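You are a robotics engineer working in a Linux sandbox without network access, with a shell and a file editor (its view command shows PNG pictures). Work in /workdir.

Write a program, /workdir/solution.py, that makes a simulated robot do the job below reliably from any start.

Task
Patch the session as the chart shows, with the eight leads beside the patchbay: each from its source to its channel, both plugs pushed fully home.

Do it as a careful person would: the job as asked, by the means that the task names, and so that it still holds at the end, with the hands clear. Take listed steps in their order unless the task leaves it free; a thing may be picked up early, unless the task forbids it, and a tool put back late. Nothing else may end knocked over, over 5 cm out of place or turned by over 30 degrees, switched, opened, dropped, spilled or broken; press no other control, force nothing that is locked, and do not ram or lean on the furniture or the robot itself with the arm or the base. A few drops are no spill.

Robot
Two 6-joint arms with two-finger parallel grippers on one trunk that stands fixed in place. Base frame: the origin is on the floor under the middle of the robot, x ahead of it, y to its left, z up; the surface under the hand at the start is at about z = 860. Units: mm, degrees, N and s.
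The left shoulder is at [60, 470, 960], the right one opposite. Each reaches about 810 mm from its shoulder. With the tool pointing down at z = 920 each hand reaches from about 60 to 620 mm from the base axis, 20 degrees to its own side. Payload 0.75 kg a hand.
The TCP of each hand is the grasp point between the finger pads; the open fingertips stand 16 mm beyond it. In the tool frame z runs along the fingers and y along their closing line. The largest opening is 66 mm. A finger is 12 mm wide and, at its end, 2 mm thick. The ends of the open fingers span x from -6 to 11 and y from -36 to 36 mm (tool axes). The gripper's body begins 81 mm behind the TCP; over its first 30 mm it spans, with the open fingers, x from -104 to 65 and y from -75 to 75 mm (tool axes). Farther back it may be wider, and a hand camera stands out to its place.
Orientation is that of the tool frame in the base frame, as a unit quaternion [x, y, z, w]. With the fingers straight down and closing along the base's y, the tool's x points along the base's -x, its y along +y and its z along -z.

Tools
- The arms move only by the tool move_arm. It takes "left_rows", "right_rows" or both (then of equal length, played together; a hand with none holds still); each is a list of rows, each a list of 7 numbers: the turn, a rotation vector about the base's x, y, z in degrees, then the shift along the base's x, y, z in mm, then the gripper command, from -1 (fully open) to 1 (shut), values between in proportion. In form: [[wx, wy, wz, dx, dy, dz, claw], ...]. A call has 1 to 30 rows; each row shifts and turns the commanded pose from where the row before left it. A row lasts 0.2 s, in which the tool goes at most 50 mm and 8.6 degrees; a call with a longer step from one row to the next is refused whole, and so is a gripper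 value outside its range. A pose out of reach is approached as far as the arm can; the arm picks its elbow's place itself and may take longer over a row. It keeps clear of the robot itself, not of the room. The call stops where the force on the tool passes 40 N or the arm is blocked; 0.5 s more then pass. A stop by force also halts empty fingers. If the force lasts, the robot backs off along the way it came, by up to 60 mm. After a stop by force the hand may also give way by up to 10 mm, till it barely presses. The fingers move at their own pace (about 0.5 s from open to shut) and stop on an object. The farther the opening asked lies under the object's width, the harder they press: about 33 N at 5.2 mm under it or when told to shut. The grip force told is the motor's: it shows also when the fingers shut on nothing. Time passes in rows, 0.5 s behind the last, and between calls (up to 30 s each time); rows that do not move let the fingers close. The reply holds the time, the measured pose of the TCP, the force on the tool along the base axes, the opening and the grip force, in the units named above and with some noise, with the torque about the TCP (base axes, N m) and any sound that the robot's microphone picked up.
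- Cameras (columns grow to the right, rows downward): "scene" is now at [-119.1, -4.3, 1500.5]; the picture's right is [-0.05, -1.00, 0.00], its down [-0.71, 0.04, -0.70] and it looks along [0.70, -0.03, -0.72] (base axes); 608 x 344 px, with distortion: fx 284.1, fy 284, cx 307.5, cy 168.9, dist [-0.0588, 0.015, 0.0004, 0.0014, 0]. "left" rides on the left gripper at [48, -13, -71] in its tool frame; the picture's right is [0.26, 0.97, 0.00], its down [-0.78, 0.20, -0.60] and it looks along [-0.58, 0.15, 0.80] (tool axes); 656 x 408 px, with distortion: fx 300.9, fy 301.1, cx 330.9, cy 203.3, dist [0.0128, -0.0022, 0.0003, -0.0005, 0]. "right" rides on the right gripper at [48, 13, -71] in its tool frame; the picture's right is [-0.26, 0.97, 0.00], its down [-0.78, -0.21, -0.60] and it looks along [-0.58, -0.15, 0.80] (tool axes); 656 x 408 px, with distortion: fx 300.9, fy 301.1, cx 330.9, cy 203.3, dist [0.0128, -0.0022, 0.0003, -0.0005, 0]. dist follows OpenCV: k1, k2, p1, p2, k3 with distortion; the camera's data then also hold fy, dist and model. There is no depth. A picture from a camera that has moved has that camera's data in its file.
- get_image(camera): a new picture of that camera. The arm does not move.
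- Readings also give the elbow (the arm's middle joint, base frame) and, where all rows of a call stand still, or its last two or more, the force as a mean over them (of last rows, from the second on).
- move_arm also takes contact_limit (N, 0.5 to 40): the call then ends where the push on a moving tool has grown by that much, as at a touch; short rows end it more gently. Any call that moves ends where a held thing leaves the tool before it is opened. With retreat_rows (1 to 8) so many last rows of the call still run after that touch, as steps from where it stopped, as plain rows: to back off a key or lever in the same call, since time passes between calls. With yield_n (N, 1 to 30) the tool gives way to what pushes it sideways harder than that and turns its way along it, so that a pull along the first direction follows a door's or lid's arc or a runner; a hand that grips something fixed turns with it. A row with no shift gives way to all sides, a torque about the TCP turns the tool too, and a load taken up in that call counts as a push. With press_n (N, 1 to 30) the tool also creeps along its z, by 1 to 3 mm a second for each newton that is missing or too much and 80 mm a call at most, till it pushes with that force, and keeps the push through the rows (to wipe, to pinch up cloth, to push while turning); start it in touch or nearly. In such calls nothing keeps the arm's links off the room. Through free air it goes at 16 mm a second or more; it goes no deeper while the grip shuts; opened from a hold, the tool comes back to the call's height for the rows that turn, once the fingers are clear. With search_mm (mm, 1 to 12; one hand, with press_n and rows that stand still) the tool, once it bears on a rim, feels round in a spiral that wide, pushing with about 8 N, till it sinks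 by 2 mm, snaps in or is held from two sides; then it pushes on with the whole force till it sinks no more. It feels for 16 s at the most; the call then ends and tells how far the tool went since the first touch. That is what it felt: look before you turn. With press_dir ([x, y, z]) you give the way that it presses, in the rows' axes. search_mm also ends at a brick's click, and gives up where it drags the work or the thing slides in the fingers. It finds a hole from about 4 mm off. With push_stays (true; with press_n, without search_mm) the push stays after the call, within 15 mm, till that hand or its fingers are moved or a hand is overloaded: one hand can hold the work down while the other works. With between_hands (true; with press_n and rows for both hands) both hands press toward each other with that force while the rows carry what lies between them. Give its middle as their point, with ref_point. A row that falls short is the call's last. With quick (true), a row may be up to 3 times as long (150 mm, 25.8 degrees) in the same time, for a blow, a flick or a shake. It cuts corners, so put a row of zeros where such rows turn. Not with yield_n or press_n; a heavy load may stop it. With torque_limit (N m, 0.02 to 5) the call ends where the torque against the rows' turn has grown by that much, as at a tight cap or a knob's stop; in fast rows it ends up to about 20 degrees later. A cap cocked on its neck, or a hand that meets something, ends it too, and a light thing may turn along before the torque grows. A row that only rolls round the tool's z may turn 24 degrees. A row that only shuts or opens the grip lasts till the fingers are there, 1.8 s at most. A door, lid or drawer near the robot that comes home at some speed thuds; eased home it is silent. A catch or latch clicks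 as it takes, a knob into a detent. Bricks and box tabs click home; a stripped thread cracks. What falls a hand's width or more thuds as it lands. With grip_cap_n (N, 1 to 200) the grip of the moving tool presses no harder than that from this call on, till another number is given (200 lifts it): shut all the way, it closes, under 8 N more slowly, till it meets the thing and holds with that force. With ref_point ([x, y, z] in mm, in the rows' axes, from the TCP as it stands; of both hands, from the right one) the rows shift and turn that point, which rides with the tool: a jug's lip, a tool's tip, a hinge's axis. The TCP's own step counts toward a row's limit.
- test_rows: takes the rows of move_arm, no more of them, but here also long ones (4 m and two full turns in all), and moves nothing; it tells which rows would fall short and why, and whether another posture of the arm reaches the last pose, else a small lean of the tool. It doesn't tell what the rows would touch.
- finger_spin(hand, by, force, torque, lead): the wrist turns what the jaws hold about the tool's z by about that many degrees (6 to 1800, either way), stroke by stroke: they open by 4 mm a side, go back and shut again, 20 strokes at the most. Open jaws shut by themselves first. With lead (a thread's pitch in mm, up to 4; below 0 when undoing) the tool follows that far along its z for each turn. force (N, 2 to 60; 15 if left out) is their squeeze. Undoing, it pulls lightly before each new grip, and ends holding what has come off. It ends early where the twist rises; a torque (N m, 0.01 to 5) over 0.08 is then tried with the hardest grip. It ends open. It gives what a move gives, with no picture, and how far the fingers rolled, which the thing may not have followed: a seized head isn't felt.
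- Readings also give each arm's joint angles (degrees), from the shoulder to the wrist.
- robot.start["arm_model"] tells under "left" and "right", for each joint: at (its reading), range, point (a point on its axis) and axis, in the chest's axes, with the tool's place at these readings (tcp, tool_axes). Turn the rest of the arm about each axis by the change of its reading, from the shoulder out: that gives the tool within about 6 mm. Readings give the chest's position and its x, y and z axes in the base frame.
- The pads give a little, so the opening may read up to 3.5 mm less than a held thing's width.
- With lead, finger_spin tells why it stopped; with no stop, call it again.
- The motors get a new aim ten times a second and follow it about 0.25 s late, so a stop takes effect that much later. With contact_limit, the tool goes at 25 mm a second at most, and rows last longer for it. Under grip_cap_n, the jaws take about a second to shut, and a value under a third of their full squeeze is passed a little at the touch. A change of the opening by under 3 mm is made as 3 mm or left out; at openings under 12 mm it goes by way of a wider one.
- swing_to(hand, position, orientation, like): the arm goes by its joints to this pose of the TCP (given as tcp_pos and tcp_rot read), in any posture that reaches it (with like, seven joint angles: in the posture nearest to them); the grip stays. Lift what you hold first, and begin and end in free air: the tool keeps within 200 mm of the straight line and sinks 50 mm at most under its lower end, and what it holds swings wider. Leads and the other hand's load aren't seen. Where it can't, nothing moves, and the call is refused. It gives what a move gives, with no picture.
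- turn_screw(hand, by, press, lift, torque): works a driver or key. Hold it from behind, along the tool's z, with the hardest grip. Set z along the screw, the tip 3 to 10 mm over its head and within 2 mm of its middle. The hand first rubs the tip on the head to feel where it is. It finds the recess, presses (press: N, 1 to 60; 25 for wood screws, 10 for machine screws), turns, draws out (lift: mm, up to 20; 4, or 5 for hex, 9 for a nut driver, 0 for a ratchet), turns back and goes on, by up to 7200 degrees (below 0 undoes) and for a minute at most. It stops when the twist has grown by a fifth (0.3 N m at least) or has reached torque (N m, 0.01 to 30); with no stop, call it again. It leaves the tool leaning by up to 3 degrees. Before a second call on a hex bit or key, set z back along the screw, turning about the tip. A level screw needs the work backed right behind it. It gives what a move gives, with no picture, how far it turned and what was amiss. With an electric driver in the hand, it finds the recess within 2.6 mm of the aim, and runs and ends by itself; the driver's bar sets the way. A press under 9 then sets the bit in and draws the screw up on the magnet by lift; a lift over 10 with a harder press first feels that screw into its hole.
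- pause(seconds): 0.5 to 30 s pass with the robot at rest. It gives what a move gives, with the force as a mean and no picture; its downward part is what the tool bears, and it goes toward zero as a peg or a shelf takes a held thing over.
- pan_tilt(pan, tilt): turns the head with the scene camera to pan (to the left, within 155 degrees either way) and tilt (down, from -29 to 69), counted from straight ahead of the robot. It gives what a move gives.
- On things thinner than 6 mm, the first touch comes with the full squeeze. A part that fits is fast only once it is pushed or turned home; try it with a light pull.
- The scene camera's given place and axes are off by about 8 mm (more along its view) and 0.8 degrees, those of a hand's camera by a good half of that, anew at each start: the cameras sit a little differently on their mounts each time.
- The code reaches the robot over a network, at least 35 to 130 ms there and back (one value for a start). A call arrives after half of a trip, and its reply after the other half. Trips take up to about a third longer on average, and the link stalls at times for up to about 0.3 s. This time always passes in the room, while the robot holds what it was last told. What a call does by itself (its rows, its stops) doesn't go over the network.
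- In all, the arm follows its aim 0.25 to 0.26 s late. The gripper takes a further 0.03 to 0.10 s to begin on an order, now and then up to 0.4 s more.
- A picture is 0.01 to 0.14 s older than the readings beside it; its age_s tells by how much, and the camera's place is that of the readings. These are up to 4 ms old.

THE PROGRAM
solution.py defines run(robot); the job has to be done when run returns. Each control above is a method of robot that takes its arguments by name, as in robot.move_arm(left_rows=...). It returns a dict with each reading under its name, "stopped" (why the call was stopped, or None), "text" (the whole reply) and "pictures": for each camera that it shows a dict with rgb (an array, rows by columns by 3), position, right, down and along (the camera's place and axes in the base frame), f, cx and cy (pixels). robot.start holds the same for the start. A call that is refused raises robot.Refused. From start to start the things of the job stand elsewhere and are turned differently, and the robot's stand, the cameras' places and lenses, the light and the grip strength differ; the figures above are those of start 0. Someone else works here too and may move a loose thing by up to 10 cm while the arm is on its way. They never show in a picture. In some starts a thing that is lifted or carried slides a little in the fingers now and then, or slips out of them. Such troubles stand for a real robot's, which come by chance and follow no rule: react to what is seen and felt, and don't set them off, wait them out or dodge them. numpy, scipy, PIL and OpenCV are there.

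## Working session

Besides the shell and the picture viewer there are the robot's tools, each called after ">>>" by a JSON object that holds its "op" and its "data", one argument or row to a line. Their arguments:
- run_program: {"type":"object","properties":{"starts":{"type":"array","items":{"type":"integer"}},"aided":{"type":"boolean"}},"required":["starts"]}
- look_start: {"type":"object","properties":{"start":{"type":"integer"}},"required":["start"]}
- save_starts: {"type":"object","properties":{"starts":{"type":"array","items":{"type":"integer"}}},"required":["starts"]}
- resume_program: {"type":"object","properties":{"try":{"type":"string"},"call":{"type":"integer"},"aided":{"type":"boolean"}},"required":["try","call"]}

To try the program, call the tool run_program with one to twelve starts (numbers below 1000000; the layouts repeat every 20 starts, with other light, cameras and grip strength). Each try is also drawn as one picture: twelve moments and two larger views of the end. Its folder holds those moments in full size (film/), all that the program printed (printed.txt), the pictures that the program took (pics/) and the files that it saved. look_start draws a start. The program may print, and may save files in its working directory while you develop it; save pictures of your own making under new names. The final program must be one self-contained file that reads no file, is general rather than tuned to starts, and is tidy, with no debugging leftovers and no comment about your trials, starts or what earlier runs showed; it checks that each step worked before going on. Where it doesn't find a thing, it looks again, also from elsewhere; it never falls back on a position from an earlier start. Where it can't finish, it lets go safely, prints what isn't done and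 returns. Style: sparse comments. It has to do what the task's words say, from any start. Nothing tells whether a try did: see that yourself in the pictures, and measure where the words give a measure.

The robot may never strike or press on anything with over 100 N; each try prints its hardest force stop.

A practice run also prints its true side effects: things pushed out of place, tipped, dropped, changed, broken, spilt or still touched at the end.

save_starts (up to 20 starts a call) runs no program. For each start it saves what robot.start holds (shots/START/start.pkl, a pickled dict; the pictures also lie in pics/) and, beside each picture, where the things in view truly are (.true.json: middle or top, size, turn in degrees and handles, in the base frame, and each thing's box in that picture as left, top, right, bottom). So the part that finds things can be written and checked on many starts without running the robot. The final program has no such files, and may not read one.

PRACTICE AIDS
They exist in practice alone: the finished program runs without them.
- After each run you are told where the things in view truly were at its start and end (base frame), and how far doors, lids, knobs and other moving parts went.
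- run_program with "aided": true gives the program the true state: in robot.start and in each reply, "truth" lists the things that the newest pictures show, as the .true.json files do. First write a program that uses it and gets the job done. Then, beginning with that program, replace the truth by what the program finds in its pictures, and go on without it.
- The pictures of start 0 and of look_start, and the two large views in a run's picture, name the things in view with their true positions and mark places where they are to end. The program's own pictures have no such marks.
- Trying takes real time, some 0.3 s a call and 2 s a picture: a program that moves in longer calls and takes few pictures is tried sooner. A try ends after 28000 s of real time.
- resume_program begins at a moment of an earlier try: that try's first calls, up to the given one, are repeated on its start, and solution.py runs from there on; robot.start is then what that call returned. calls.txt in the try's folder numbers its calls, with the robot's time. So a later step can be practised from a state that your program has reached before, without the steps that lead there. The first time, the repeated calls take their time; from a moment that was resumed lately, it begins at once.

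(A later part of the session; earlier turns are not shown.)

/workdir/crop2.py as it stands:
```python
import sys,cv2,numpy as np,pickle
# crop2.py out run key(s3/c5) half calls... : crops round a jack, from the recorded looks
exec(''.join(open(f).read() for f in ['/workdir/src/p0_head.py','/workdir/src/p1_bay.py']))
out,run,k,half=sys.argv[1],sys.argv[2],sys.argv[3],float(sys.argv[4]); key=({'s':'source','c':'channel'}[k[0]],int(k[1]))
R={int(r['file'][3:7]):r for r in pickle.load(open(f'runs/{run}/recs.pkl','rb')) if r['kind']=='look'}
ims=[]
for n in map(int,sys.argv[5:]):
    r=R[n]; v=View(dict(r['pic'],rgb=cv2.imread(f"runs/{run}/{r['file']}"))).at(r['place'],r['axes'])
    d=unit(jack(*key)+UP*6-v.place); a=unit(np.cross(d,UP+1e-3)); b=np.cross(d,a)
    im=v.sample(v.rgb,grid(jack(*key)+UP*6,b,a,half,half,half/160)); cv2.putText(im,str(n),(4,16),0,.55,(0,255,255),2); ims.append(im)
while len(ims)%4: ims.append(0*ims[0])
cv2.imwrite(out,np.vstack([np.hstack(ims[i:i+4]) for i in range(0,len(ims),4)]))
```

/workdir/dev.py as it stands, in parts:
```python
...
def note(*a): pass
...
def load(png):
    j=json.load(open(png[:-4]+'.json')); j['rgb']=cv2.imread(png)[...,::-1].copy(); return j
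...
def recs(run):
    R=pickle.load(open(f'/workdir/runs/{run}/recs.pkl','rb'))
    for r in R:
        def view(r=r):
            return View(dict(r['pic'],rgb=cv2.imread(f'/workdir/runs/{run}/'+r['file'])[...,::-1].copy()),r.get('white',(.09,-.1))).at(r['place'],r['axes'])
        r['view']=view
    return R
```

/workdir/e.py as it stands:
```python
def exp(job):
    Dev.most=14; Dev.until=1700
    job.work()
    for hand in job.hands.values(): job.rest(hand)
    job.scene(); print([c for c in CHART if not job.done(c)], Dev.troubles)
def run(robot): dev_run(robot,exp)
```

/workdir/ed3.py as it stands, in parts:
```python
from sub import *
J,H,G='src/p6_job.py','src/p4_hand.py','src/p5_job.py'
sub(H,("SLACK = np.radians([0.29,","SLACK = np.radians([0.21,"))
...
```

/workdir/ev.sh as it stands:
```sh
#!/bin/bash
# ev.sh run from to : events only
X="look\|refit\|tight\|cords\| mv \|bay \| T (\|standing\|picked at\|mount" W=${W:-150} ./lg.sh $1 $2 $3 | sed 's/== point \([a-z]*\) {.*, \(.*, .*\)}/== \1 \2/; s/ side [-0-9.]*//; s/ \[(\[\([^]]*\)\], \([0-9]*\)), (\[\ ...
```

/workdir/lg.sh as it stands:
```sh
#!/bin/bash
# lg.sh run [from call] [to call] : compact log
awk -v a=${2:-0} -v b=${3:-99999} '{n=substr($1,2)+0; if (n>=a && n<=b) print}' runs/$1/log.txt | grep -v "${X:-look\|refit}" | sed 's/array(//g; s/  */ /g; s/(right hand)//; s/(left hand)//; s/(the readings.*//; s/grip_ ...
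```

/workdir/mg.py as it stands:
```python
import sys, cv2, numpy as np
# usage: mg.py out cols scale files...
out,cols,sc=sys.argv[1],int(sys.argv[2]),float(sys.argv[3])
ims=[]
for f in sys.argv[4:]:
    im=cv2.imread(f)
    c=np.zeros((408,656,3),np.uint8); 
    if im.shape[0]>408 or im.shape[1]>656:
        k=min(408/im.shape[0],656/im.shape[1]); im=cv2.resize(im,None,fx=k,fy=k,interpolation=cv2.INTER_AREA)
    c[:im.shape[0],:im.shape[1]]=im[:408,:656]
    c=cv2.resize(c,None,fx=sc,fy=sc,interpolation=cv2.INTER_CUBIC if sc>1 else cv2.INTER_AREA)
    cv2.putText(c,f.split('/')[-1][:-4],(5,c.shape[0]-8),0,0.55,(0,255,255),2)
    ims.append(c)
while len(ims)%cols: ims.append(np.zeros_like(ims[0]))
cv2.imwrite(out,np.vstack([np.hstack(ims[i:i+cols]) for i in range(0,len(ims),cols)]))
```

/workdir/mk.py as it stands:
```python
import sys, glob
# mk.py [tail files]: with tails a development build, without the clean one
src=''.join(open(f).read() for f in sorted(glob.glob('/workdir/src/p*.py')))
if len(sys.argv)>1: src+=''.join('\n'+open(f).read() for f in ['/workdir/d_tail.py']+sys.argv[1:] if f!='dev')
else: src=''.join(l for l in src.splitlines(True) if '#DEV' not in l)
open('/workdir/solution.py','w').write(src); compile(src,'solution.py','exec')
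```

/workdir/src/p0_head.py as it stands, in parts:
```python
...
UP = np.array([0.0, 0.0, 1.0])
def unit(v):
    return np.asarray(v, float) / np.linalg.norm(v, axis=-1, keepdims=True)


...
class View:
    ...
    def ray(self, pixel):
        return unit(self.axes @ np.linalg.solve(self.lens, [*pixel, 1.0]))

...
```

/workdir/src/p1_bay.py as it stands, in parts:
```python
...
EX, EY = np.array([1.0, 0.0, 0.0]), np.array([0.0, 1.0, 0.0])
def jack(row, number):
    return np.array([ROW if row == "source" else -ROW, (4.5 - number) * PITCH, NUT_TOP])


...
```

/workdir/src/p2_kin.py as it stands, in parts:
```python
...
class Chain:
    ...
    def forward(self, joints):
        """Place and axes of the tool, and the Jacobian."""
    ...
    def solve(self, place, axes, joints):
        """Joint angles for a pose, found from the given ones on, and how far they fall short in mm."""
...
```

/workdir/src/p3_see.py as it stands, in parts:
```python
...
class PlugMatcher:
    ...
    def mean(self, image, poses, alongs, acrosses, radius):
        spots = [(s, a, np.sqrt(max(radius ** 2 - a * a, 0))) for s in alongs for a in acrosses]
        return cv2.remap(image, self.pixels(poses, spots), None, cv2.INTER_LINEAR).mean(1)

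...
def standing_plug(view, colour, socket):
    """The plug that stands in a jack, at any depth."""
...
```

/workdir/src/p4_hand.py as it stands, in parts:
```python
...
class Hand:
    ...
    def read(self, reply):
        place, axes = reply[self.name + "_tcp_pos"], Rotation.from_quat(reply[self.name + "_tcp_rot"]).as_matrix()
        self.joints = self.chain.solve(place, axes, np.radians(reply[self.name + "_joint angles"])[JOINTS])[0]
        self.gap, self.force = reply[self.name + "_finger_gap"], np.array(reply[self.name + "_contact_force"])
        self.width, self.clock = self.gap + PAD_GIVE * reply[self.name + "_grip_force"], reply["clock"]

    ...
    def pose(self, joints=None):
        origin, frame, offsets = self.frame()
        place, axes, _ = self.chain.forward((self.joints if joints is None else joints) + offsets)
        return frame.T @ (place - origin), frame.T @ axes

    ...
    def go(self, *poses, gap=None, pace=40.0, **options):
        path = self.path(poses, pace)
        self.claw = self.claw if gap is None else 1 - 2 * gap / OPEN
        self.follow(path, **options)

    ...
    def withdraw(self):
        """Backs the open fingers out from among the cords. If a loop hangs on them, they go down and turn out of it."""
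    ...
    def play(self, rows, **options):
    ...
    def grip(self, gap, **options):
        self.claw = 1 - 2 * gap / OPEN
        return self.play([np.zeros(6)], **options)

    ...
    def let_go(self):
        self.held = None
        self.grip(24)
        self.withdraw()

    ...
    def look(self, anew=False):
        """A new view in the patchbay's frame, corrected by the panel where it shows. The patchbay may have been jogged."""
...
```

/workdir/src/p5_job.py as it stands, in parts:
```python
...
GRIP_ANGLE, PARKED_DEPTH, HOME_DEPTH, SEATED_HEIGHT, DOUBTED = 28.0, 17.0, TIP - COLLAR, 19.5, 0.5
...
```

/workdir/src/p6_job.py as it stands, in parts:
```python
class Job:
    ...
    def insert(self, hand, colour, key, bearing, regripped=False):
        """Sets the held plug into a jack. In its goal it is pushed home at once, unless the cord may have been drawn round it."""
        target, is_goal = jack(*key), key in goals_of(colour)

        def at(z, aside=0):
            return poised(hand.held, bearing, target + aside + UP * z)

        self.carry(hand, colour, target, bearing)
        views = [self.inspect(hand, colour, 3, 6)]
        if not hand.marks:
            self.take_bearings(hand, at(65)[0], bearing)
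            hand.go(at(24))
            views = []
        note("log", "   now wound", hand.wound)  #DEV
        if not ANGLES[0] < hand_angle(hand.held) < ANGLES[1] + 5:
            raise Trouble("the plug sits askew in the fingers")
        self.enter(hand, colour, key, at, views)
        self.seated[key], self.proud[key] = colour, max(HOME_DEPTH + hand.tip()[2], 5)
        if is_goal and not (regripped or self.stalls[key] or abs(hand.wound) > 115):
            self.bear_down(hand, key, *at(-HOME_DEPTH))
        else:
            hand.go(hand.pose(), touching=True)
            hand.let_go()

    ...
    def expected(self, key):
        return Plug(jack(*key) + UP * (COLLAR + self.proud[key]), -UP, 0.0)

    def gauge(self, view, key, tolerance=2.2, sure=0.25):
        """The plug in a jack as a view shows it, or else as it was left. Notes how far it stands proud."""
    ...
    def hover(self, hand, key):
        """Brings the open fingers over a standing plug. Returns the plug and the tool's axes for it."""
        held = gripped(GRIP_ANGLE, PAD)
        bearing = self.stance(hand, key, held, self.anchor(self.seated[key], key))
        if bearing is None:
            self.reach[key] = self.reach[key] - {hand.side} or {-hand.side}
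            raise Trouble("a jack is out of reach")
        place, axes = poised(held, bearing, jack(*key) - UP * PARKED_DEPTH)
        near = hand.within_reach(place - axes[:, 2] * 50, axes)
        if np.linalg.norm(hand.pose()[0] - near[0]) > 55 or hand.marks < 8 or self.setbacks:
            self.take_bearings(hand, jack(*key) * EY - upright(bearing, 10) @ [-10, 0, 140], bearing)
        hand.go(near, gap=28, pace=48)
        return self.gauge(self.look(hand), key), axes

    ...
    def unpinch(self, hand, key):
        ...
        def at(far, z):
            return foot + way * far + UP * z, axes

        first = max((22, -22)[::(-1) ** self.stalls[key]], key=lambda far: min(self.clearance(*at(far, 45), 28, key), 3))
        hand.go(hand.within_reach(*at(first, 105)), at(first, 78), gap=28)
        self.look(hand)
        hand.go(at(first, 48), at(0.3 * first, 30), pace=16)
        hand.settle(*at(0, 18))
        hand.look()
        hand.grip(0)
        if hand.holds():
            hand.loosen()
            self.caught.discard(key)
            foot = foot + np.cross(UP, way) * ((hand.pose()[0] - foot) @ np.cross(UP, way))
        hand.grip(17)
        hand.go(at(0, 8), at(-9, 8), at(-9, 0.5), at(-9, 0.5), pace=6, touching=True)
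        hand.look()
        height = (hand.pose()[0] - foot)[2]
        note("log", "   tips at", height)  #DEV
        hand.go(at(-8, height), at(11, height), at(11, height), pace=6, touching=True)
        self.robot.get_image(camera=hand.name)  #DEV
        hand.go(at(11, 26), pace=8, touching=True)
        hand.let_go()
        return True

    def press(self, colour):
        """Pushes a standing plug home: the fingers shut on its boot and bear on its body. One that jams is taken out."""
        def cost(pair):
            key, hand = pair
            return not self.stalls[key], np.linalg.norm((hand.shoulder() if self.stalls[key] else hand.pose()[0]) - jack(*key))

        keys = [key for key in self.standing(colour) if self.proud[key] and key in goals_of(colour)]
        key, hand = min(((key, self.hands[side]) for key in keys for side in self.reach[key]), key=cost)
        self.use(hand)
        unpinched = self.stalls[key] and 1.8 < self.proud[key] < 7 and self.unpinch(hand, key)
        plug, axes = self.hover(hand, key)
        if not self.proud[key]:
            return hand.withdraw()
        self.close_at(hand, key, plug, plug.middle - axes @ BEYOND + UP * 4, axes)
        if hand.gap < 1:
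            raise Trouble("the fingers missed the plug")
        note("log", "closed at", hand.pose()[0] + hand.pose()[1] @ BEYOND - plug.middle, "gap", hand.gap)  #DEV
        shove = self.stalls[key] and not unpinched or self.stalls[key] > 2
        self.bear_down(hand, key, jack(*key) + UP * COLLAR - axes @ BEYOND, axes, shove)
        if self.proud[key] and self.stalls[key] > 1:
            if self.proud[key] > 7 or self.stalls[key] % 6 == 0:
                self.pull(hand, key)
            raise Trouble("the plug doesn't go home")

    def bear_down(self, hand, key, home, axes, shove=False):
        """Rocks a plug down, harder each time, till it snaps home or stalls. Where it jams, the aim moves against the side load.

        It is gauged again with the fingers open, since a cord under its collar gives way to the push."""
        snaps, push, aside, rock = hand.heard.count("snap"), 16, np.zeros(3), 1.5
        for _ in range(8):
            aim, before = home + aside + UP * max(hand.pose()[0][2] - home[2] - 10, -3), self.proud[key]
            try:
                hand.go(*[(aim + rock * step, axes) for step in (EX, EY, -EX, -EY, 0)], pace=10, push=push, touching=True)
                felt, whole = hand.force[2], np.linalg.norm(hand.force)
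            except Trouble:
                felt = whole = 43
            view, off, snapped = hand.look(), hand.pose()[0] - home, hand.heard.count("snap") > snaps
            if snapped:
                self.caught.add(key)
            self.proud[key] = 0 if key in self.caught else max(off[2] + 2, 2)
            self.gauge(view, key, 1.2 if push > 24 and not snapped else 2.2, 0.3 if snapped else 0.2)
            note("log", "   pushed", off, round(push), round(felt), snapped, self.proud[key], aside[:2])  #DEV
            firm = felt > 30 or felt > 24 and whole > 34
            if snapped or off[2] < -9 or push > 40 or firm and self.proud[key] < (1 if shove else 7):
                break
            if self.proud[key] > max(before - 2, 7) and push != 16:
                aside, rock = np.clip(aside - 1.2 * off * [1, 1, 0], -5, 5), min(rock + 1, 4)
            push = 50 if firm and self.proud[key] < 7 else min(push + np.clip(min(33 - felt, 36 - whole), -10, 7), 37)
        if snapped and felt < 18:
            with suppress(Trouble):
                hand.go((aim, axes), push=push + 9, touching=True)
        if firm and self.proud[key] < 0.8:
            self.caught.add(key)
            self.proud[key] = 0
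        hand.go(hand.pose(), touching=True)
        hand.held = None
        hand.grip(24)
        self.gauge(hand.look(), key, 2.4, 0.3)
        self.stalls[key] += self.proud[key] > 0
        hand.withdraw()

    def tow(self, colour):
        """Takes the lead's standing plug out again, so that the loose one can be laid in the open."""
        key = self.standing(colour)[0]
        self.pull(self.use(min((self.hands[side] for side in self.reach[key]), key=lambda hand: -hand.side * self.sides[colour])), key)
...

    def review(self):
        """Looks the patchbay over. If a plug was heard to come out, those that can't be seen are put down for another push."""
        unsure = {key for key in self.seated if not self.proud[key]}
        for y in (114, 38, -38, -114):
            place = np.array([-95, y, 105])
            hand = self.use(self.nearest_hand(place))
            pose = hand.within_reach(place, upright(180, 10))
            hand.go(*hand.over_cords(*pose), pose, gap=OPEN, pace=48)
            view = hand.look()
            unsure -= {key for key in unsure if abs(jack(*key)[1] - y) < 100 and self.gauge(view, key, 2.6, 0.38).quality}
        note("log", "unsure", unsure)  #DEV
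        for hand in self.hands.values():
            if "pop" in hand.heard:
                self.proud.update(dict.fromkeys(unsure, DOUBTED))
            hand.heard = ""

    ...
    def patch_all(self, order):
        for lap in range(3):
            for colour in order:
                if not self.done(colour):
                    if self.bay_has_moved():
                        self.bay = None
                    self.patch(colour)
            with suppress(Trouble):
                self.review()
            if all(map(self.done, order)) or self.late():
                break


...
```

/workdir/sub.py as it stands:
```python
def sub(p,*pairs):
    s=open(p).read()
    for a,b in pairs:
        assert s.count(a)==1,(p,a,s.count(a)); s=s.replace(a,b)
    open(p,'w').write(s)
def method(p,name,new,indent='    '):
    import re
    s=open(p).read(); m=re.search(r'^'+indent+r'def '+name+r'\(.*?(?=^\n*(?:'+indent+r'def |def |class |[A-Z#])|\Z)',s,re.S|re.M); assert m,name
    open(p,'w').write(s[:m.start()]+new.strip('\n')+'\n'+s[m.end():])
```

```bash
cd /workdir && W=135 ./ev.sh 023_start100 600 660 | cut -c1-135 | grep -v "pushed\|now wound"; echo ---111;  W=135 ./ev.sh 023_start111 680 760 | cut -c1-135 | grep -v "pushed\|now wound"
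```

```text
[603 698] wound -119.42 -133.92 -55.97 swing -60.0
[611 705] held [ 4. -0.2 11.5] angle 20.08 q 0.32 tip [ 38.7 -99.2 25.7] []
[613 708] held [ 4.9 -0.1 11.4] angle 13.13 q 0.32 tip [ 40.7 -91.8 36.4] []
[615 712] held [ 3.7 -0.3 11. ] angle 26.38 q 0.06 tip [ 33.2 -100.1 48.5] []
[627 726] TROUBLE the plug cant be seen in the fingers
[628 726] == purple c5: ye0, c8: pu12
[630 729] plugs purple [([ 42., -201., -43.]), -176, 0, 0.58)]
[630 729] grasp 14.14 10.01 22 [108. 20.5]
[632 733] plugs purple [([ 40., -199., -43.]), -176, 0, 0.58)]
[632 733] grasp 15.89 8.24 22 [108. 20.5]
[638 740] held [ 4.1 0. 13.7] angle 107.79 q 0.58 tip [ -15.9 -211.2 25.2] []
[638 740] == purple c5: ye0, c8: pu12
[638 740] route [((C, 8), (C, 8)), ((S, 7), (S, 7))]
[638 740] pivot 3.53 1 0 [ 25. -168.4 -23.5] 20.0
[644 748] tug [-0.7 -3.9 2.4]
[648 754] held [ 0.3 -0.4 12.7] angle 25.7 q 0.48 tip [ 26.4 -190.4 22.8] []
[648 754] route [((C, 8), (C, 8)), ((S, 7), (S, 7))]
[648 754] wound 211.46 130.3 87.04 swing 30.0
[653 761] tug [-3. -3.5 -3.7]
[654 762] tug [-2.9 -2.5 -3.1]
[655 764] tug [-2. -2.7 -3.1]
[657 765] held [ 0.4 -0.2 12.3] angle 25.74 q 0.58 tip [ 29.4 -92.9 28.8] []
---111
[683 738] == white s7: pu0, s6: wh0
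[685 740] plugs white [([ 43., -219., -22.]), -103, -32, 0.49)]
[685 740] grasp 4.82 11.86 30 [55. 3.4]
[687 744] plugs white [([ 43., -219., -21.]), -103, -32, 0.65)]
[687 744] grasp 4.81 12.03 30 [55. 2.7]
[693 752] held [ 4. -0. 6.1] angle 55.11 q 0.49 tip [ 37. -258.7 7.4] []
[693 752] == white s7: pu0, s6: wh0
[693 752] route [((S, 6), (S, 6)), ((C, 4), (C, 4))]
[693 752] pivot 1.64 1 0 [ 25. -168.5 -33.7] 20.0
[704 767] held [ 4.5 -0.1 5.7] angle 28.38 q 0.54 tip [ 23.9 -184.5 11.9] []
[704 767] route [((S, 6), (S, 6)), ((C, 4), (C, 4))]
[704 767] wound 177.71 -79.83 -139.73 swing -40.0
[707 770] tug [3.2 5.3 2.5]
[708 771] tug [4.3 6.3 1.6]
[709 772] TROUBLE a cord is caught
[720 785] == white s7: pu0, s6: wh0
[739 828] plugs green [([ -5., -377., -43.]), 179, 0, 0.61), ([ -6., -413., -43.]), 179, 0, 0.54)]
[739 828] plugs white [([ 31., -223., -43.]), -151, 0, 0.54)]
[739 828] plugs pink [([ 73., -455., -43.]), -175, 0, 0.56), ([ 77., -491., -43.]), -176, 0, 0.55)]
[741 832] plugs green [([ -5., -414., -43.]), 179, 0, 0.66), ([ -5., -378., -43.]), 180, 0, 0.63)]
[741 832] plugs pink [([ 74., -456., -43.]), -174, 0, 0.56), ([ 77., -492., -43.]), -174, 0, 0.55)]
[743 837] plugs white [([ 31., -223., -43.]), -151, 0, 0.57)]
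[743 837] grasp 10.08 8.97 30 [100. 10.]
[745 843] plugs white [([ 30., -221., -43.]), -151, 0, 0.57)]
[745 843] grasp 9.28 9.76 30 [100. 10.]
[751 851] held [ 3.2 -0.3 12.1] angle 99.58 q 0.45 tip [ -17.8 -249.3 27.6] []
[751 851] == white s7: pu0, s6: wh0
[751 851] route [((S, 6), (S, 6)), ((C, 4), (C, 4))]
[751 851] pivot 3.26 1 0 [ 25.1 -168.2 -23. ] 20.0
```

```bash
cd /workdir && X="look\|refit\|tight" W=130 ./lg.sh 023_start100 921 1003 | cut -c1-130 | awk 'NR<32 || NR>58'| head -75; ls runs/023_start100/im | awk '$0>"0905" && $0<"1005"' | paste -sd' '
```

```text
[921 1067] mv r 6 [ 309.3 62. 1063.5] F [ -3.9 -20. -5.6] gap 23.9 0.2 
[921 1067] == point green {c1: bl0, s2: bl0, s1: re0, c3: re0, s5: or0, c7: or0, s3: ye0, c5: ye0, c8: pu0, s7: pu0, s6: wh0, c4: 
[922 1070] mv r 9 [ 327.2 -308.4 1090. ] F [7.6 5.4 3.8] gap 23.9 0.1 
[923 1072] mv l 9 [ 324. 5.8 1032.7] F [-7.6 16.2 -7.2] gap 66.0 0.0 
[925 1074] mv l 3 [304.8 -0.1 992.6] F [ 5.3 -13.3 1.4] gap 27.9 0.0 
[926 1074] standing green (C, 6) [-0.1 0.6 16.1] [ 0.5 -0.9] q 0.43 None
[927 1076] mv l 3 [317.2 -6. 964.6] F [-3.1 5.7 1.5] gap 27.9 0.1 
[928 1077] mv l 2 [325.2 -9.3 955.1] F [-1.1 -0.7 2.8] gap 27.9 0.1 
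[929 1078] mv l 1 [325.7 -9.3 954.8] F [ 0.5 -3.1 8. ] gap 12.4 32.9 
[929 1078] picked at [ 6.2 0.9 10.1]
[930 1079] mv l 3 [327.8 -10.1 964.2] F [-1.4 0.5 -6.5] gap 12.4 33.2 
[931 1080] mv l 2 [328.9 -11.1 977. ] F [ 0.3 0.2 -6.9] gap 12.4 32.8 
[932 1081] mv l 1 [327.2 -10.3 992.7] F [-1.8 4.6 -8.4] gap 12.4 33.3 
[932 1081] wound 73.92 -29.51 -104.38 swing 30.0
[933 1082] mv l 2 [ 330.8 -5.6 1030.9] F [-11. 24.9 -20.2] gap 12.4 32.9 
[933 1082] tug [-0.1 0.7 -9.2]
[934 1083] mv l 2 [330.6 -10.8 991.6] F [ 4.8 -9.5 2.4] gap 12.4 33.3 
[934 1083] TROUBLE a cord is caught
[935 1084] mv l 1 {cap: 200} [330.6 -10.7 990.8] F [ 5.2 -9.7 2.1] gap 12.4 33.1 
[936 1085] mv l 1 [ 330.3 -9.5 1021.6] F [-0.3 1. -8.5] gap 12.4 33.1 
[937 1086] mv l 1 [ 330.7 17.4 1026.1] F [ 6.4 -15.7 -0.2] gap 12.4 33.2 
[937 1086] tug [ 0.8 -2.3 -3.9]
[938 1087] mv l 1 [ 333. 51.5 1022.1] F [ 6.3 -17.3 -1.3] gap 12.4 32.6 
[938 1087] tug [ 0. -3.9 -5. ]
[939 1088] mv l 1 [ 326.1 70.8 1013.7] F [ 9.3 -30.4 -9.2] gap 12.4 33.2 
[939 1088] tug [ -0.1 -11.7 -13.5]
[940 1089] mv l 2 [ 334.5 26.5 1026.1] F [-4.3 11.2 -2.7] gap 12.4 32.5 
[941 1090] mv l 2 [336.7 26.3 980.5] F [ 2.1 -6. 6.9] gap 12.4 33.3 
[942 1091] mv l 1 {cap: 200} [336.5 27.3 976.8] F [-1.3 0.6 2.9] gap 24.5 0.0 
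[943 1092] mv l 4 [ 312.7 30.5 1051.7] F [ 1.4 -0.6 -5.4] gap 24.5 0.1 
[943 1092] == point green {c1: bl0, s2: bl0, s1: re0, c3: re0, s5: or0, c7: or0, s3: ye0, c5: ye0, c8: pu0, s7: pu0, s6: wh0, c4: 
[986 1186] mv l 3 [ 288.9 275.8 1022.2] F [ 7.2 -6.5 2.4] gap 66.0 0.1 
[988 1191] mv l 21 [ 418.9 291.9 1012.6] F [-4. 0.6 -0.5] gap 66.0 0.0 
[990 1192] mv l 2 [ 415.2 291.4 1061.5] F [-0.1 -0.5 -4.6] gap 66.0 0.1 
[991 1197] mv l 19 [ 284.7 394.4 1084. ] F [ 6.5 -3.5 3.5] gap 66.0 0.0 
[992 1199] mv r 9 [ 324.7 51.3 1038. ] F [ -9.2 -19.3 -7.5] gap 66.0 0.0 
[994 1201] mv r 2 [360.7 56.4 994.8] F [ 8.6 19.6 3.5] gap 27.9 0.0 
[996 1201] bay [341.6 42.6 910. ] 4.0 0.57 0.57
[996 1201] standing green (S, 4) [-1.7 2. 12.5] [ 2.5 -1. ] q 0.34 None
[997 1203] mv r 3 [372.6 68.4 972. ] F [ -5.9 -11.3 -0.4] gap 27.9 0.0 
[998 1204] mv r 2 [379.4 71.3 957.7] F [ -9.5 -16.1 -0.4] gap 27.9 0.1 
[999 1206] mv r 1 [381.8 71.4 957.3] F [-1.7 -3.1 2.4] gap 12.7 30.6 
[999 1206] picked at [7.5 0.3 9.4]
[1000 1207] mv r 3 [382.2 71.1 961.8] F [ -8.1 -15.2 -7.8] gap 12.4 30.2 
[1001 1208] mv r 3 [384.2 70.9 978.2] F [-1. -1.3 -5.5] gap 12.4 31.0 
[1002 1209] mv r 1 [384.1 70.6 997.4] F [ -9.5 -19.8 -5.7] gap 12.4 31.8 
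[1002 1209] == point green {c1: bl0, s2: bl0, s1: re0, c3: re0, s5: or0, c7: or0, s3: ye0, c5: ye0, c8: pu0, s7: pu0, s6: wh0, c4:
[1002 1209] route [((S, 8), (C, 2)), ((S, 4), (S, 4))]
[1003 1211] mv r 3 [ 387.9 72.5 1083.9] F [ 0.4 -0.3 -4.9] gap 12.4 31.0 
0907_r.png 0909_r.png 0911_r.png 0913_r.png 0915_r.png 0917_r.png 0924_l.png 0926_l.png 0946_s.png 0947_l.png 0949_l.png 0951_l.png 0953_l.png 0955_l.png 0956_r.png 0958_r.png 0960_r.png 0962_r.png 0964_r.png 0966_r.png 0968_r.png 0970_r.png 0972_r.png 0976_l.png 0980_r.png 0983_l.png 0985_l.png 0987_l.png 0989_l.png 0993_r.png 0995_r.png 0996_s.png
```

```bash
cd /workdir && python3 mg.py v/b.png 2 1.0 runs/023_start100/im/{0924_l,0926_l,0993_r,0995_r}.png; grep -h "route\|== point green" runs/023_start100/log.txt | sed 's/{.*wh0.,//' | tr -d "'" | awk '/green/{f=1} f' | head -12 | cut -c1-120
```

```text
[843 977] == point green  c4: wh0}
[843 977] route [((channel, 6), (channel, 2)), ((source, 4), (source, 4))]
[851 988] route [((channel, 6), (channel, 2)), ((source, 4), (source, 4))]
[870 1012] == point green  c6: gr14}
[879 1023] == point green  c6: gr14}
[879 1023] route [((channel, 6), (channel, 2)), ((source, 4), (source, 4))]
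[890 1038] route [((channel, 6), (channel, 2)), ((source, 4), (source, 4))]
[921 1067] == point green  c6: gr14, s4: gr11}
[943 1092] == point green  s4: gr11}
[1002 1209] == point green  c4: wh0}
[1002 1209] route [((source, 8), (channel, 2)), ((source, 4), (source, 4))]
[1024 1231] == point green  s8: gr12}
```

View /workdir/v/b.png

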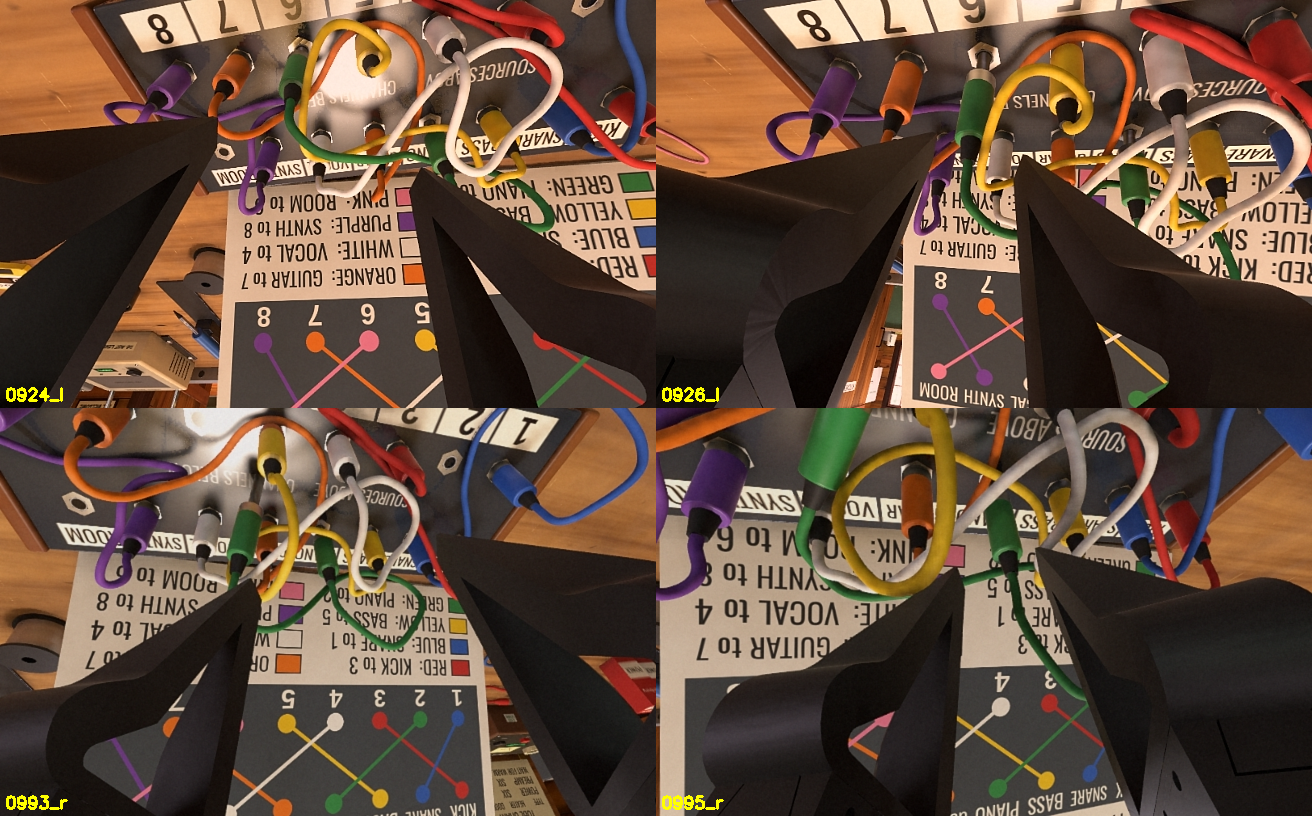

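```bash
cd /workdir && cat > t65.py <<'E'
import sys,pickle,glob,numpy as np,re
exec(''.join(open(f).read() for f in ['/workdir/src/p0_head.py','/workdir/src/p1_bay.py']))
np.set_printoptions(precision=2,suppress=True,linewidth=200)
rows=[]
FIN={'023_start100':{'s1':1,'s5':1},'023_start107':{'c7':1},'023_start111':{'c5':2},'023_start112':{}}
for run in sorted(glob.glob('runs/01[789]_*')+glob.glob('runs/02[023]_*')):
    try: R=pickle.load(open(run+'/recs.pkl','rb')); C={c[0]:c for c in pickle.load(open(run+'/calls.pkl','rb'))}
    except Exception: continue
    T={}; home={}
    for l in open(run+'/log.txt'):
        m=re.search(r"^\[(\d+).*standing (\w+) \('(\w)\w+', (\d)\).* q ([\d.]+) \(\[([^\]]*)\], (\d+)",l)
        if m: T[int(m[1]),m[3]+m[4]]=float(m[6].split(',')[2])-916
        m=re.search(r"^\[(\d+).*standing (\w+) \('(\w)\w+', (\d)\)",l)
        if m: k=m[3]+m[4]
        m=re.search(r"^\[(\d+).*pushed.*True",l)
        if m: home[k]=int(m[1])
    for r in R:
        if r['kind']!='standing': continue
        n=int(r['file'][3:7]); m,a,q=r['plug']; key=r['key']; h='left' if r['file'][8]=='l' else 'right'; kk=key[0][0]+str(key[1])
        t=T.get((n,kk))
        if run[5:] in FIN and n>=home.get(kk,1e9): t=FIN[run[5:]].get(kk,0)
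        if t is None or t>6 or t<0: continue
        k=n
        while k in C and h+'_finger_gap' not in C[k][3]: k-=1
        if k not in C: continue
        gap=C[k][3][h+'_finger_gap']; ray=unit(m-r['place']); off=m-jack(*key); hz=np.linalg.norm(ray[:2])
        rows.append((t,off[2]-19.5,off[:2]@ray[:2]/hz,a[:2]@ray[:2]/hz*57.3,hz,-ray[2],q,0 if gap<20 else 1 if gap<26 else 2 if gap<40 else 3,key[0]=='source'))
A=np.array(rows); pickle.dump(A,open('gauge.pkl','wb'))
for kind,name in enumerate(('pushing','rest','hover','review')):
  for qmin in (0.2,0.3,0.38):
    B=A[(A[:,7]==kind)&(A[:,6]>qmin)]
    t,z,s,lean,hz,vz=B[:,:6].T
    out=[]
    for est in (z,z+s*vz*hz/(hz**2+.15),z+s*vz*hz/(hz**2+.05),z+s*vz/hz):
        e=est-t; out.append(f"{np.median(e):.2f}±{np.median(abs(e-np.median(e)))*1.48:.2f} p95 {np.percentile(e,95):.1f} p99 {np.percentile(e,99):.1f}")
    print(name,qmin,len(B),'hz',hz.mean().round(2),' | '.join(out))
E
python3 t65.py
```

```text
pushing 0.2 353 hz 0.8 -0.09±0.62 p95 1.2 p99 1.8 | 0.07±0.41 p95 1.0 p99 1.3 | 0.09±0.39 p95 1.0 p99 1.3 | 0.09±0.40 p95 1.0 p99 1.4
pushing 0.3 327 hz 0.8 -0.09±0.64 p95 1.2 p99 1.7 | 0.07±0.42 p95 1.0 p99 1.3 | 0.09±0.41 p95 1.0 p99 1.3 | 0.09±0.40 p95 1.0 p99 1.4
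pushing 0.38 232 hz 0.79 -0.07±0.67 p95 1.2 p99 1.7 | 0.07±0.44 p95 1.1 p99 1.3 | 0.08±0.44 p95 1.1 p99 1.3 | 0.09±0.45 p95 1.1 p99 1.4
rest 0.2 67 hz 0.78 -0.14±0.58 p95 1.0 p99 1.3 | 0.07±0.37 p95 0.9 p99 1.1 | 0.11±0.38 p95 0.9 p99 1.0 | 0.12±0.37 p95 0.9 p99 1.0
rest 0.3 64 hz 0.78 -0.14±0.57 p95 1.0 p99 1.3 | 0.08±0.37 p95 0.9 p99 1.1 | 0.11±0.37 p95 0.9 p99 1.0 | 0.13±0.35 p95 0.9 p99 1.0
rest 0.38 56 hz 0.79 -0.13±0.58 p95 1.1 p99 1.3 | 0.08±0.35 p95 0.9 p99 1.1 | 0.11±0.34 p95 0.9 p99 1.1 | 0.13±0.32 p95 0.9 p99 1.0
hover 0.2 52 hz 0.69 0.06±0.95 p95 1.2 p99 5.2 | 0.20±0.91 p95 1.2 p99 4.7 | 0.21±0.90 p95 1.2 p99 4.6 | 0.23±0.86 p95 1.2 p99 4.5
hover 0.3 48 hz 0.69 0.06±0.88 p95 1.1 p99 5.4 | 0.20±0.90 p95 1.2 p99 4.9 | 0.21±0.91 p95 1.2 p99 4.8 | 0.23±0.87 p95 1.2 p99 4.8
hover 0.38 38 hz 0.69 0.09±0.89 p95 1.1 p99 5.6 | 0.36±0.78 p95 1.1 p99 5.3 | 0.40±0.77 p95 1.1 p99 5.2 | 0.43±0.73 p95 1.2 p99 5.2
review 0.2 277 hz 0.74 0.04±0.89 p95 2.1 p99 4.9 | 0.18±0.63 p95 1.7 p99 3.7 | 0.22±0.57 p95 1.7 p99 3.4 | 0.22±0.55 p95 1.6 p99 3.4
review 0.3 182 hz 0.73 -0.09±0.76 p95 2.3 p99 6.5 | 0.11±0.52 p95 1.8 p99 5.7 | 0.12±0.45 p95 1.7 p99 5.5 | 0.13±0.43 p95 1.6 p99 5.3
review 0.38 78 hz 0.7 -0.20±0.77 p95 2.2 p99 3.6 | -0.02±0.47 p95 1.7 p99 3.1 | 0.01±0.42 p95 1.6 p99 3.1 | 0.04±0.40 p95 1.6 p99 3.0
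```

```bash
cd /workdir && grep -h "tips at\|raking\|pushed" runs/022_start24/log.txt | cut -c1-100; grep -h "risen" runs/022_start24/log.txt runs/023_start1*/log.txt | awk '{printf "%s ", $4}'; echo; ls runs/023_start100/im | awk '$0>"0775" && $0<"0835"' | paste -sd' '; python3 crop2.py v/a.png 023_start100 c4 32 $(ls runs/023_start100/im | awk '$0>"0775" && $0<"0835" && $0!~/0818|_s/' | cut -c1-4)
```

```text
[484 550] raking 0.27 90 90.0 bearing 90.0 tilt 7.97
[503 569]    tips at 2.98
[518 585]    pushed [ 2.6 -0.4 -0.4] 16 15 True 0 [0. 0.]
[531 598]    pushed [ 1.1 -2.9 12.6] 16 17 False 12.0 [0. 0.]
[533 600]    pushed [ 1.5 -2.1  4.4] 23 21 False 3.99 [0. 0.]
[535 602]    pushed [ 1.4 -2.1  2. ] 30 32 False 3.38 [0. 0.]
[543 612] raking 0.16 315 -45.0 bearing 135.0 tilt 7.97
[559 627]    tips at 4.73
[574 642]    pushed [ 0.9 -2.   6.2] 16 20 False 5.66 [0. 0.]
[576 644]    pushed [ 1.  -1.9  3.9] 23 26 False 4.44 [0. 0.]
[578 645]    pushed [ 1.1 -1.5  2.4] 30 31 False 4.81 [0. 0.]
[587 657] raking 0.49 165 180.0 bearing 180.0 tilt 7.97
[611 678]    tips at 3.22
[626 694]    pushed [ 1.5 -1.5  3.9] 16 18 True 0 [0. 0.]
0.1 0.2 0.3 0.4 0.7 0.79 0.98 1.29 2.46 0.03 0.17 0.3 1.14 1.37 0.0 0.11 0.11 0.11 0.12 0.13 0.22 0.21 0.31 0.22 0.3 0.31 1.0 1.09 0.01 0.0 0.1 0.1 0.42 0.42 0.72 0.82 0.81 1.12 1.33 0.0 0.02 0.03 0.07 0.18 0.19 0.31 0.64 0.75 0.88 0.99 1.12 1.22 1.64 0.12 0.14 0.27 0.6 0.92 1.05 1.47 0.02 0.04 0.36 0.49 0.5 0.61 0.83 0.85 0.97 0.98 1.1 
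0775_r.png 0777_r.png 0779_r.png 0782_r.png 0784_r.png 0786_r.png 0789_r.png 0793_l.png 0795_l.png 0797_l.png 0800_l.png 0816_l.png 0818_l.png 0823_l.png 0825_l.png 0830_l.png 0833_l.png
```

View /workdir/v/a.png

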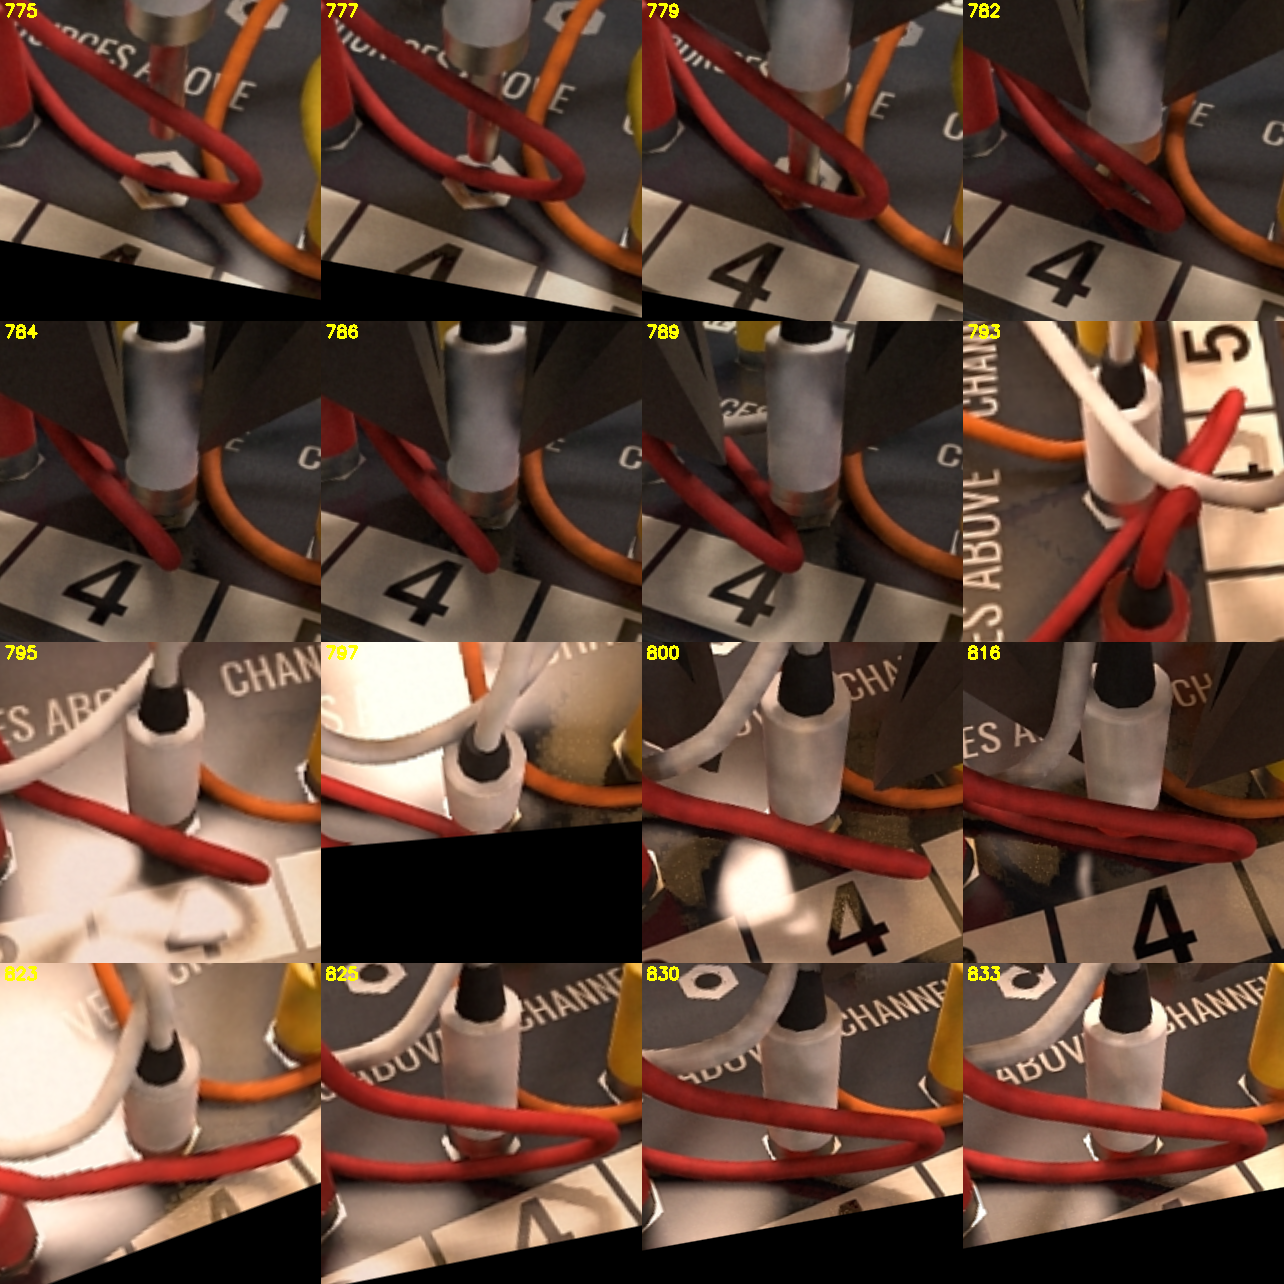

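```bash
cd /workdir && cp -r src src_023 && cat > ed7.py <<'E'
from sub import *
J='src/p6_job.py'; H='src/p4_hand.py'
method(J,'gauge','''    def gauge(self, view, key, leeway=0.0, sure=0.25):
        """The plug in a jack as a view shows it, or else as it was left. Notes how far it stands proud."""
        plug = standing_plug(view, self.seated[key], jack(*key))
        note("standing", view, self.seated[key], key, plug)  #DEV
        if plug.quality < sure:
            return self.expected(key)
        sight, off = unit(plug.middle - view.place), plug.middle - jack(*key)
        height = off[2] - sight[2] * (off[:2] @ sight[:2]) / (sight[:2] @ sight[:2] + 0.05) - SEATED_HEIGHT
        tolerance = min(1.3 + 0.3 * self.stalls[key] + (key in self.fast), 2.3) + leeway
        self.proud[key] = 0 if key in self.caught and height < tolerance else max(height, DOUBTED)
        note("log", "   height", key, height, self.proud[key])  #DEV
        return plug
''')
method(H,'loosen','''    def creep(self, height):
        """Pulls or pushes on the gripped plug, harder step by step, till the tool is at a height."""
        way = np.sign(height - self.pose()[0][2])
        for _ in range(14):
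            place, axes, _ = self.chain.forward(self.aim)
            self.aim = self.chain.solve(place + UP * 1.4 * way, axes, self.aim)[0]
            self.play([[0, 0, 0, 0, 0, 1.4 * way]])
            note("log", "   risen", self.pose()[0][2] - height)  #DEV
            if way * (self.pose()[0][2] - height) > 0 or way * self.force[2] < -19:
                break
        self.go(self.pose(), touching=True)

    def loosen(self):
        """Eases the gripped plug up by a hair, and back if it jumps. Tells whether it came out of its catch."""
        start, heard = self.pose()[0][2], self.heard
        self.creep(start + 1.3)
        freed = "pop" in self.heard[len(heard):] or self.pose()[0][2] > start + 2
        if self.pose()[0][2] > start + 4:
            self.creep(start + 3)
        self.heard = heard
        return freed
''')
method(J,'bear_down','''    def bear_down(self, hand, key, home, axes, shove=False):
        """Rocks a plug down, harder each time, till it snaps home or stalls. Where it jams, the aim moves against the side load.

        It is gauged again with the fingers open, since a cord under its collar gives way to the push."""
        def lean_on(push):
            aim = home + aside + UP * max(hand.pose()[0][2] - home[2] - 10, -3)
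            try:
                hand.go(*[(aim + rock * step, axes) for step in (EX, EY, -EX, -EY, 0)], pace=10, push=push, touching=True)
            except Trouble:
                return 43, 43
            return hand.force[2], np.linalg.norm(hand.force)

        snaps, push, aside, rock = hand.heard.count("snap"), 16, np.zeros(3), 1.5
        for _ in range(8):
            before, (felt, whole) = self.proud[key], lean_on(push)
            view, off, snapped = hand.look(), hand.pose()[0] - home, hand.heard.count("snap") > snaps
            if snapped:
                self.caught.add(key)
            self.proud[key] = 0 if key in self.caught else max(off[2] + 2, 2)
            self.gauge(view, key, 0.3, 0.3 if snapped else 0.2)
            note("log", "   pushed", off, round(push), round(felt), snapped, self.proud[key], aside[:2])  #DEV
            firm = felt > 30 or felt > 24 and whole > 34
            if snapped or off[2] < -9 or push > 40 or firm and self.proud[key] < (1 if shove else 7):
                break
            if self.proud[key] > max(before - 2, 7) and push != 16:
                aside, rock = np.clip(aside - 1.2 * off * [1, 1, 0], -5, 5), min(rock + 1, 4)
            push = 50 if firm and self.proud[key] < 7 else min(push + np.clip(min(33 - felt, 36 - whole), -10, 7), 37)
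        if snapped and felt < 18 and whole < 26:
            rock = 0.7
            lean_on(push + 7)
        if firm and self.proud[key] < 0.8:
            self.caught.add(key)
            self.proud[key] = 0
        hand.go(hand.pose(), touching=True)
        hand.held = None
        hand.grip(24)
        self.gauge(hand.look(), key, 0, 0.3)
        self.stalls[key] += self.proud[key] > 0
        hand.withdraw()
''')
sub(J,
("""            hand.loosen()
            self.caught.discard(key)
""","""            if not hand.loosen() and key in self.caught:
                self.fast.add(key)
                hand.let_go()
                return False
            self.caught.discard(key)
"""),
("""        hand.grip(17)
        hand.go(at(0, 8), at(-9, 8), at(-9, 0.5)""","""        hand.grip(17)
        low = (15, 8)[len(self.raked[key]) % 2]
        hand.go(at(0, low), at(-9, low), at(-9, 0.5)"""),
("self.stalls[key] and 1.8 < self.proud[key] < 7 and self.unpinch","self.stalls[key] and 1.2 < self.proud[key] < 7 and self.unpinch"),
("    def review(self):","    def review(self, leeway):"),
("self.gauge(view, key, 2.6, 0.38).quality","self.gauge(view, key, leeway, 0.32).quality"),
("                self.review()","                self.review(1.1 + lap)"),
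("return self.gauge(self.look(hand), key), axes","return self.gauge(self.look(hand), key, 0.2 * (not self.stalls[key])), axes"))
E
python3 ed7.py && grep -n "self.gauge(" src/p6_job.py; diff <(cat src_023/p*.py) <(cat src/p*.py) | grep -c '^[<>]'; cat t61.py | head -30
```

```text
506:        return self.gauge(self.look(hand), key, 0.2 * (not self.stalls[key])), axes
650:            self.gauge(view, key, 0.3, 0.3 if snapped else 0.2)
667:        self.gauge(hand.look(), key, 0, 0.3)
790:            unsure -= {key for key in unsure if abs(jack(*key)[1] - y) < 100 and self.gauge(view, key, leeway, 0.32).quality}
71
import mock; from mock import *
W.clock=0; W.calls=0; W.r=Mock(4,np.random.default_rng(0),0); job=W.job=Job(W.r)
for h in job.hands.values(): h.expect_bay(*bays[4][:2])
job.seated={key:'red' for key in JACKS}; job.proud={key:3 for key in JACKS}; mock.VERB=True
for key,side in ((('channel',5),180),(('source',3),0),(('source',2),90)):
    mock.cord_under=lambda *a: (SIDES==side)*.7
    key=[k for k in job.seated if k==key][0]; job.stalls[key]=1
    print(job.unpinch(job.hands[1],key),W.clock)
```

```bash
cd /workdir && timeout 500 python3 mock.py 0 | tail -3 | cut -c1-100; timeout 200 python3 t61.py | grep -v risen | tail -8; python3 mk.py e.py
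```

```text
0 OK 8 clock 1220 calls 730 cpu 25 [(1, 25, -168), (1, 0, -168), (1, 25, 168), (6, -63, 57), (1, 25,
    28    under 0 0.7 [7 0 0 0 0 0 0 0 0 0 0 0 0 0 0 0 0 0 0 0 0 0 0 0]
    28 raking 1.27 0 0.0 bearing -0.0 tilt 7.97
    41    tips at 0.5
True 45.6
    53    under 90 0.7 [0 0 0 0 0 0 7 0 0 0 0 0 0 0 0 0 0 0 0 0 0 0 0 0]
    53 raking 0.29 90 90.0 bearing 90.0 tilt 7.97
    63    tips at 0.5
True 68.1
```

```bash
cd /workdir && sed -e 's/job.stalls\[key\]=1/job.stalls[key]=1; job.caught.add(key)/' t61.py > t66.py && echo "h=job.hands[1]; h.creep(h.pose()[0][2]-2); print(job.fast)" >> t66.py && timeout 200 python3 t66.py | grep -v "risen\|under\|raking" | tail -8
```

```text
    16    tips at 0.5
True 20.7
    41    tips at 0.5
True 45.6
    63    tips at 0.5
True 68.1
set()
```

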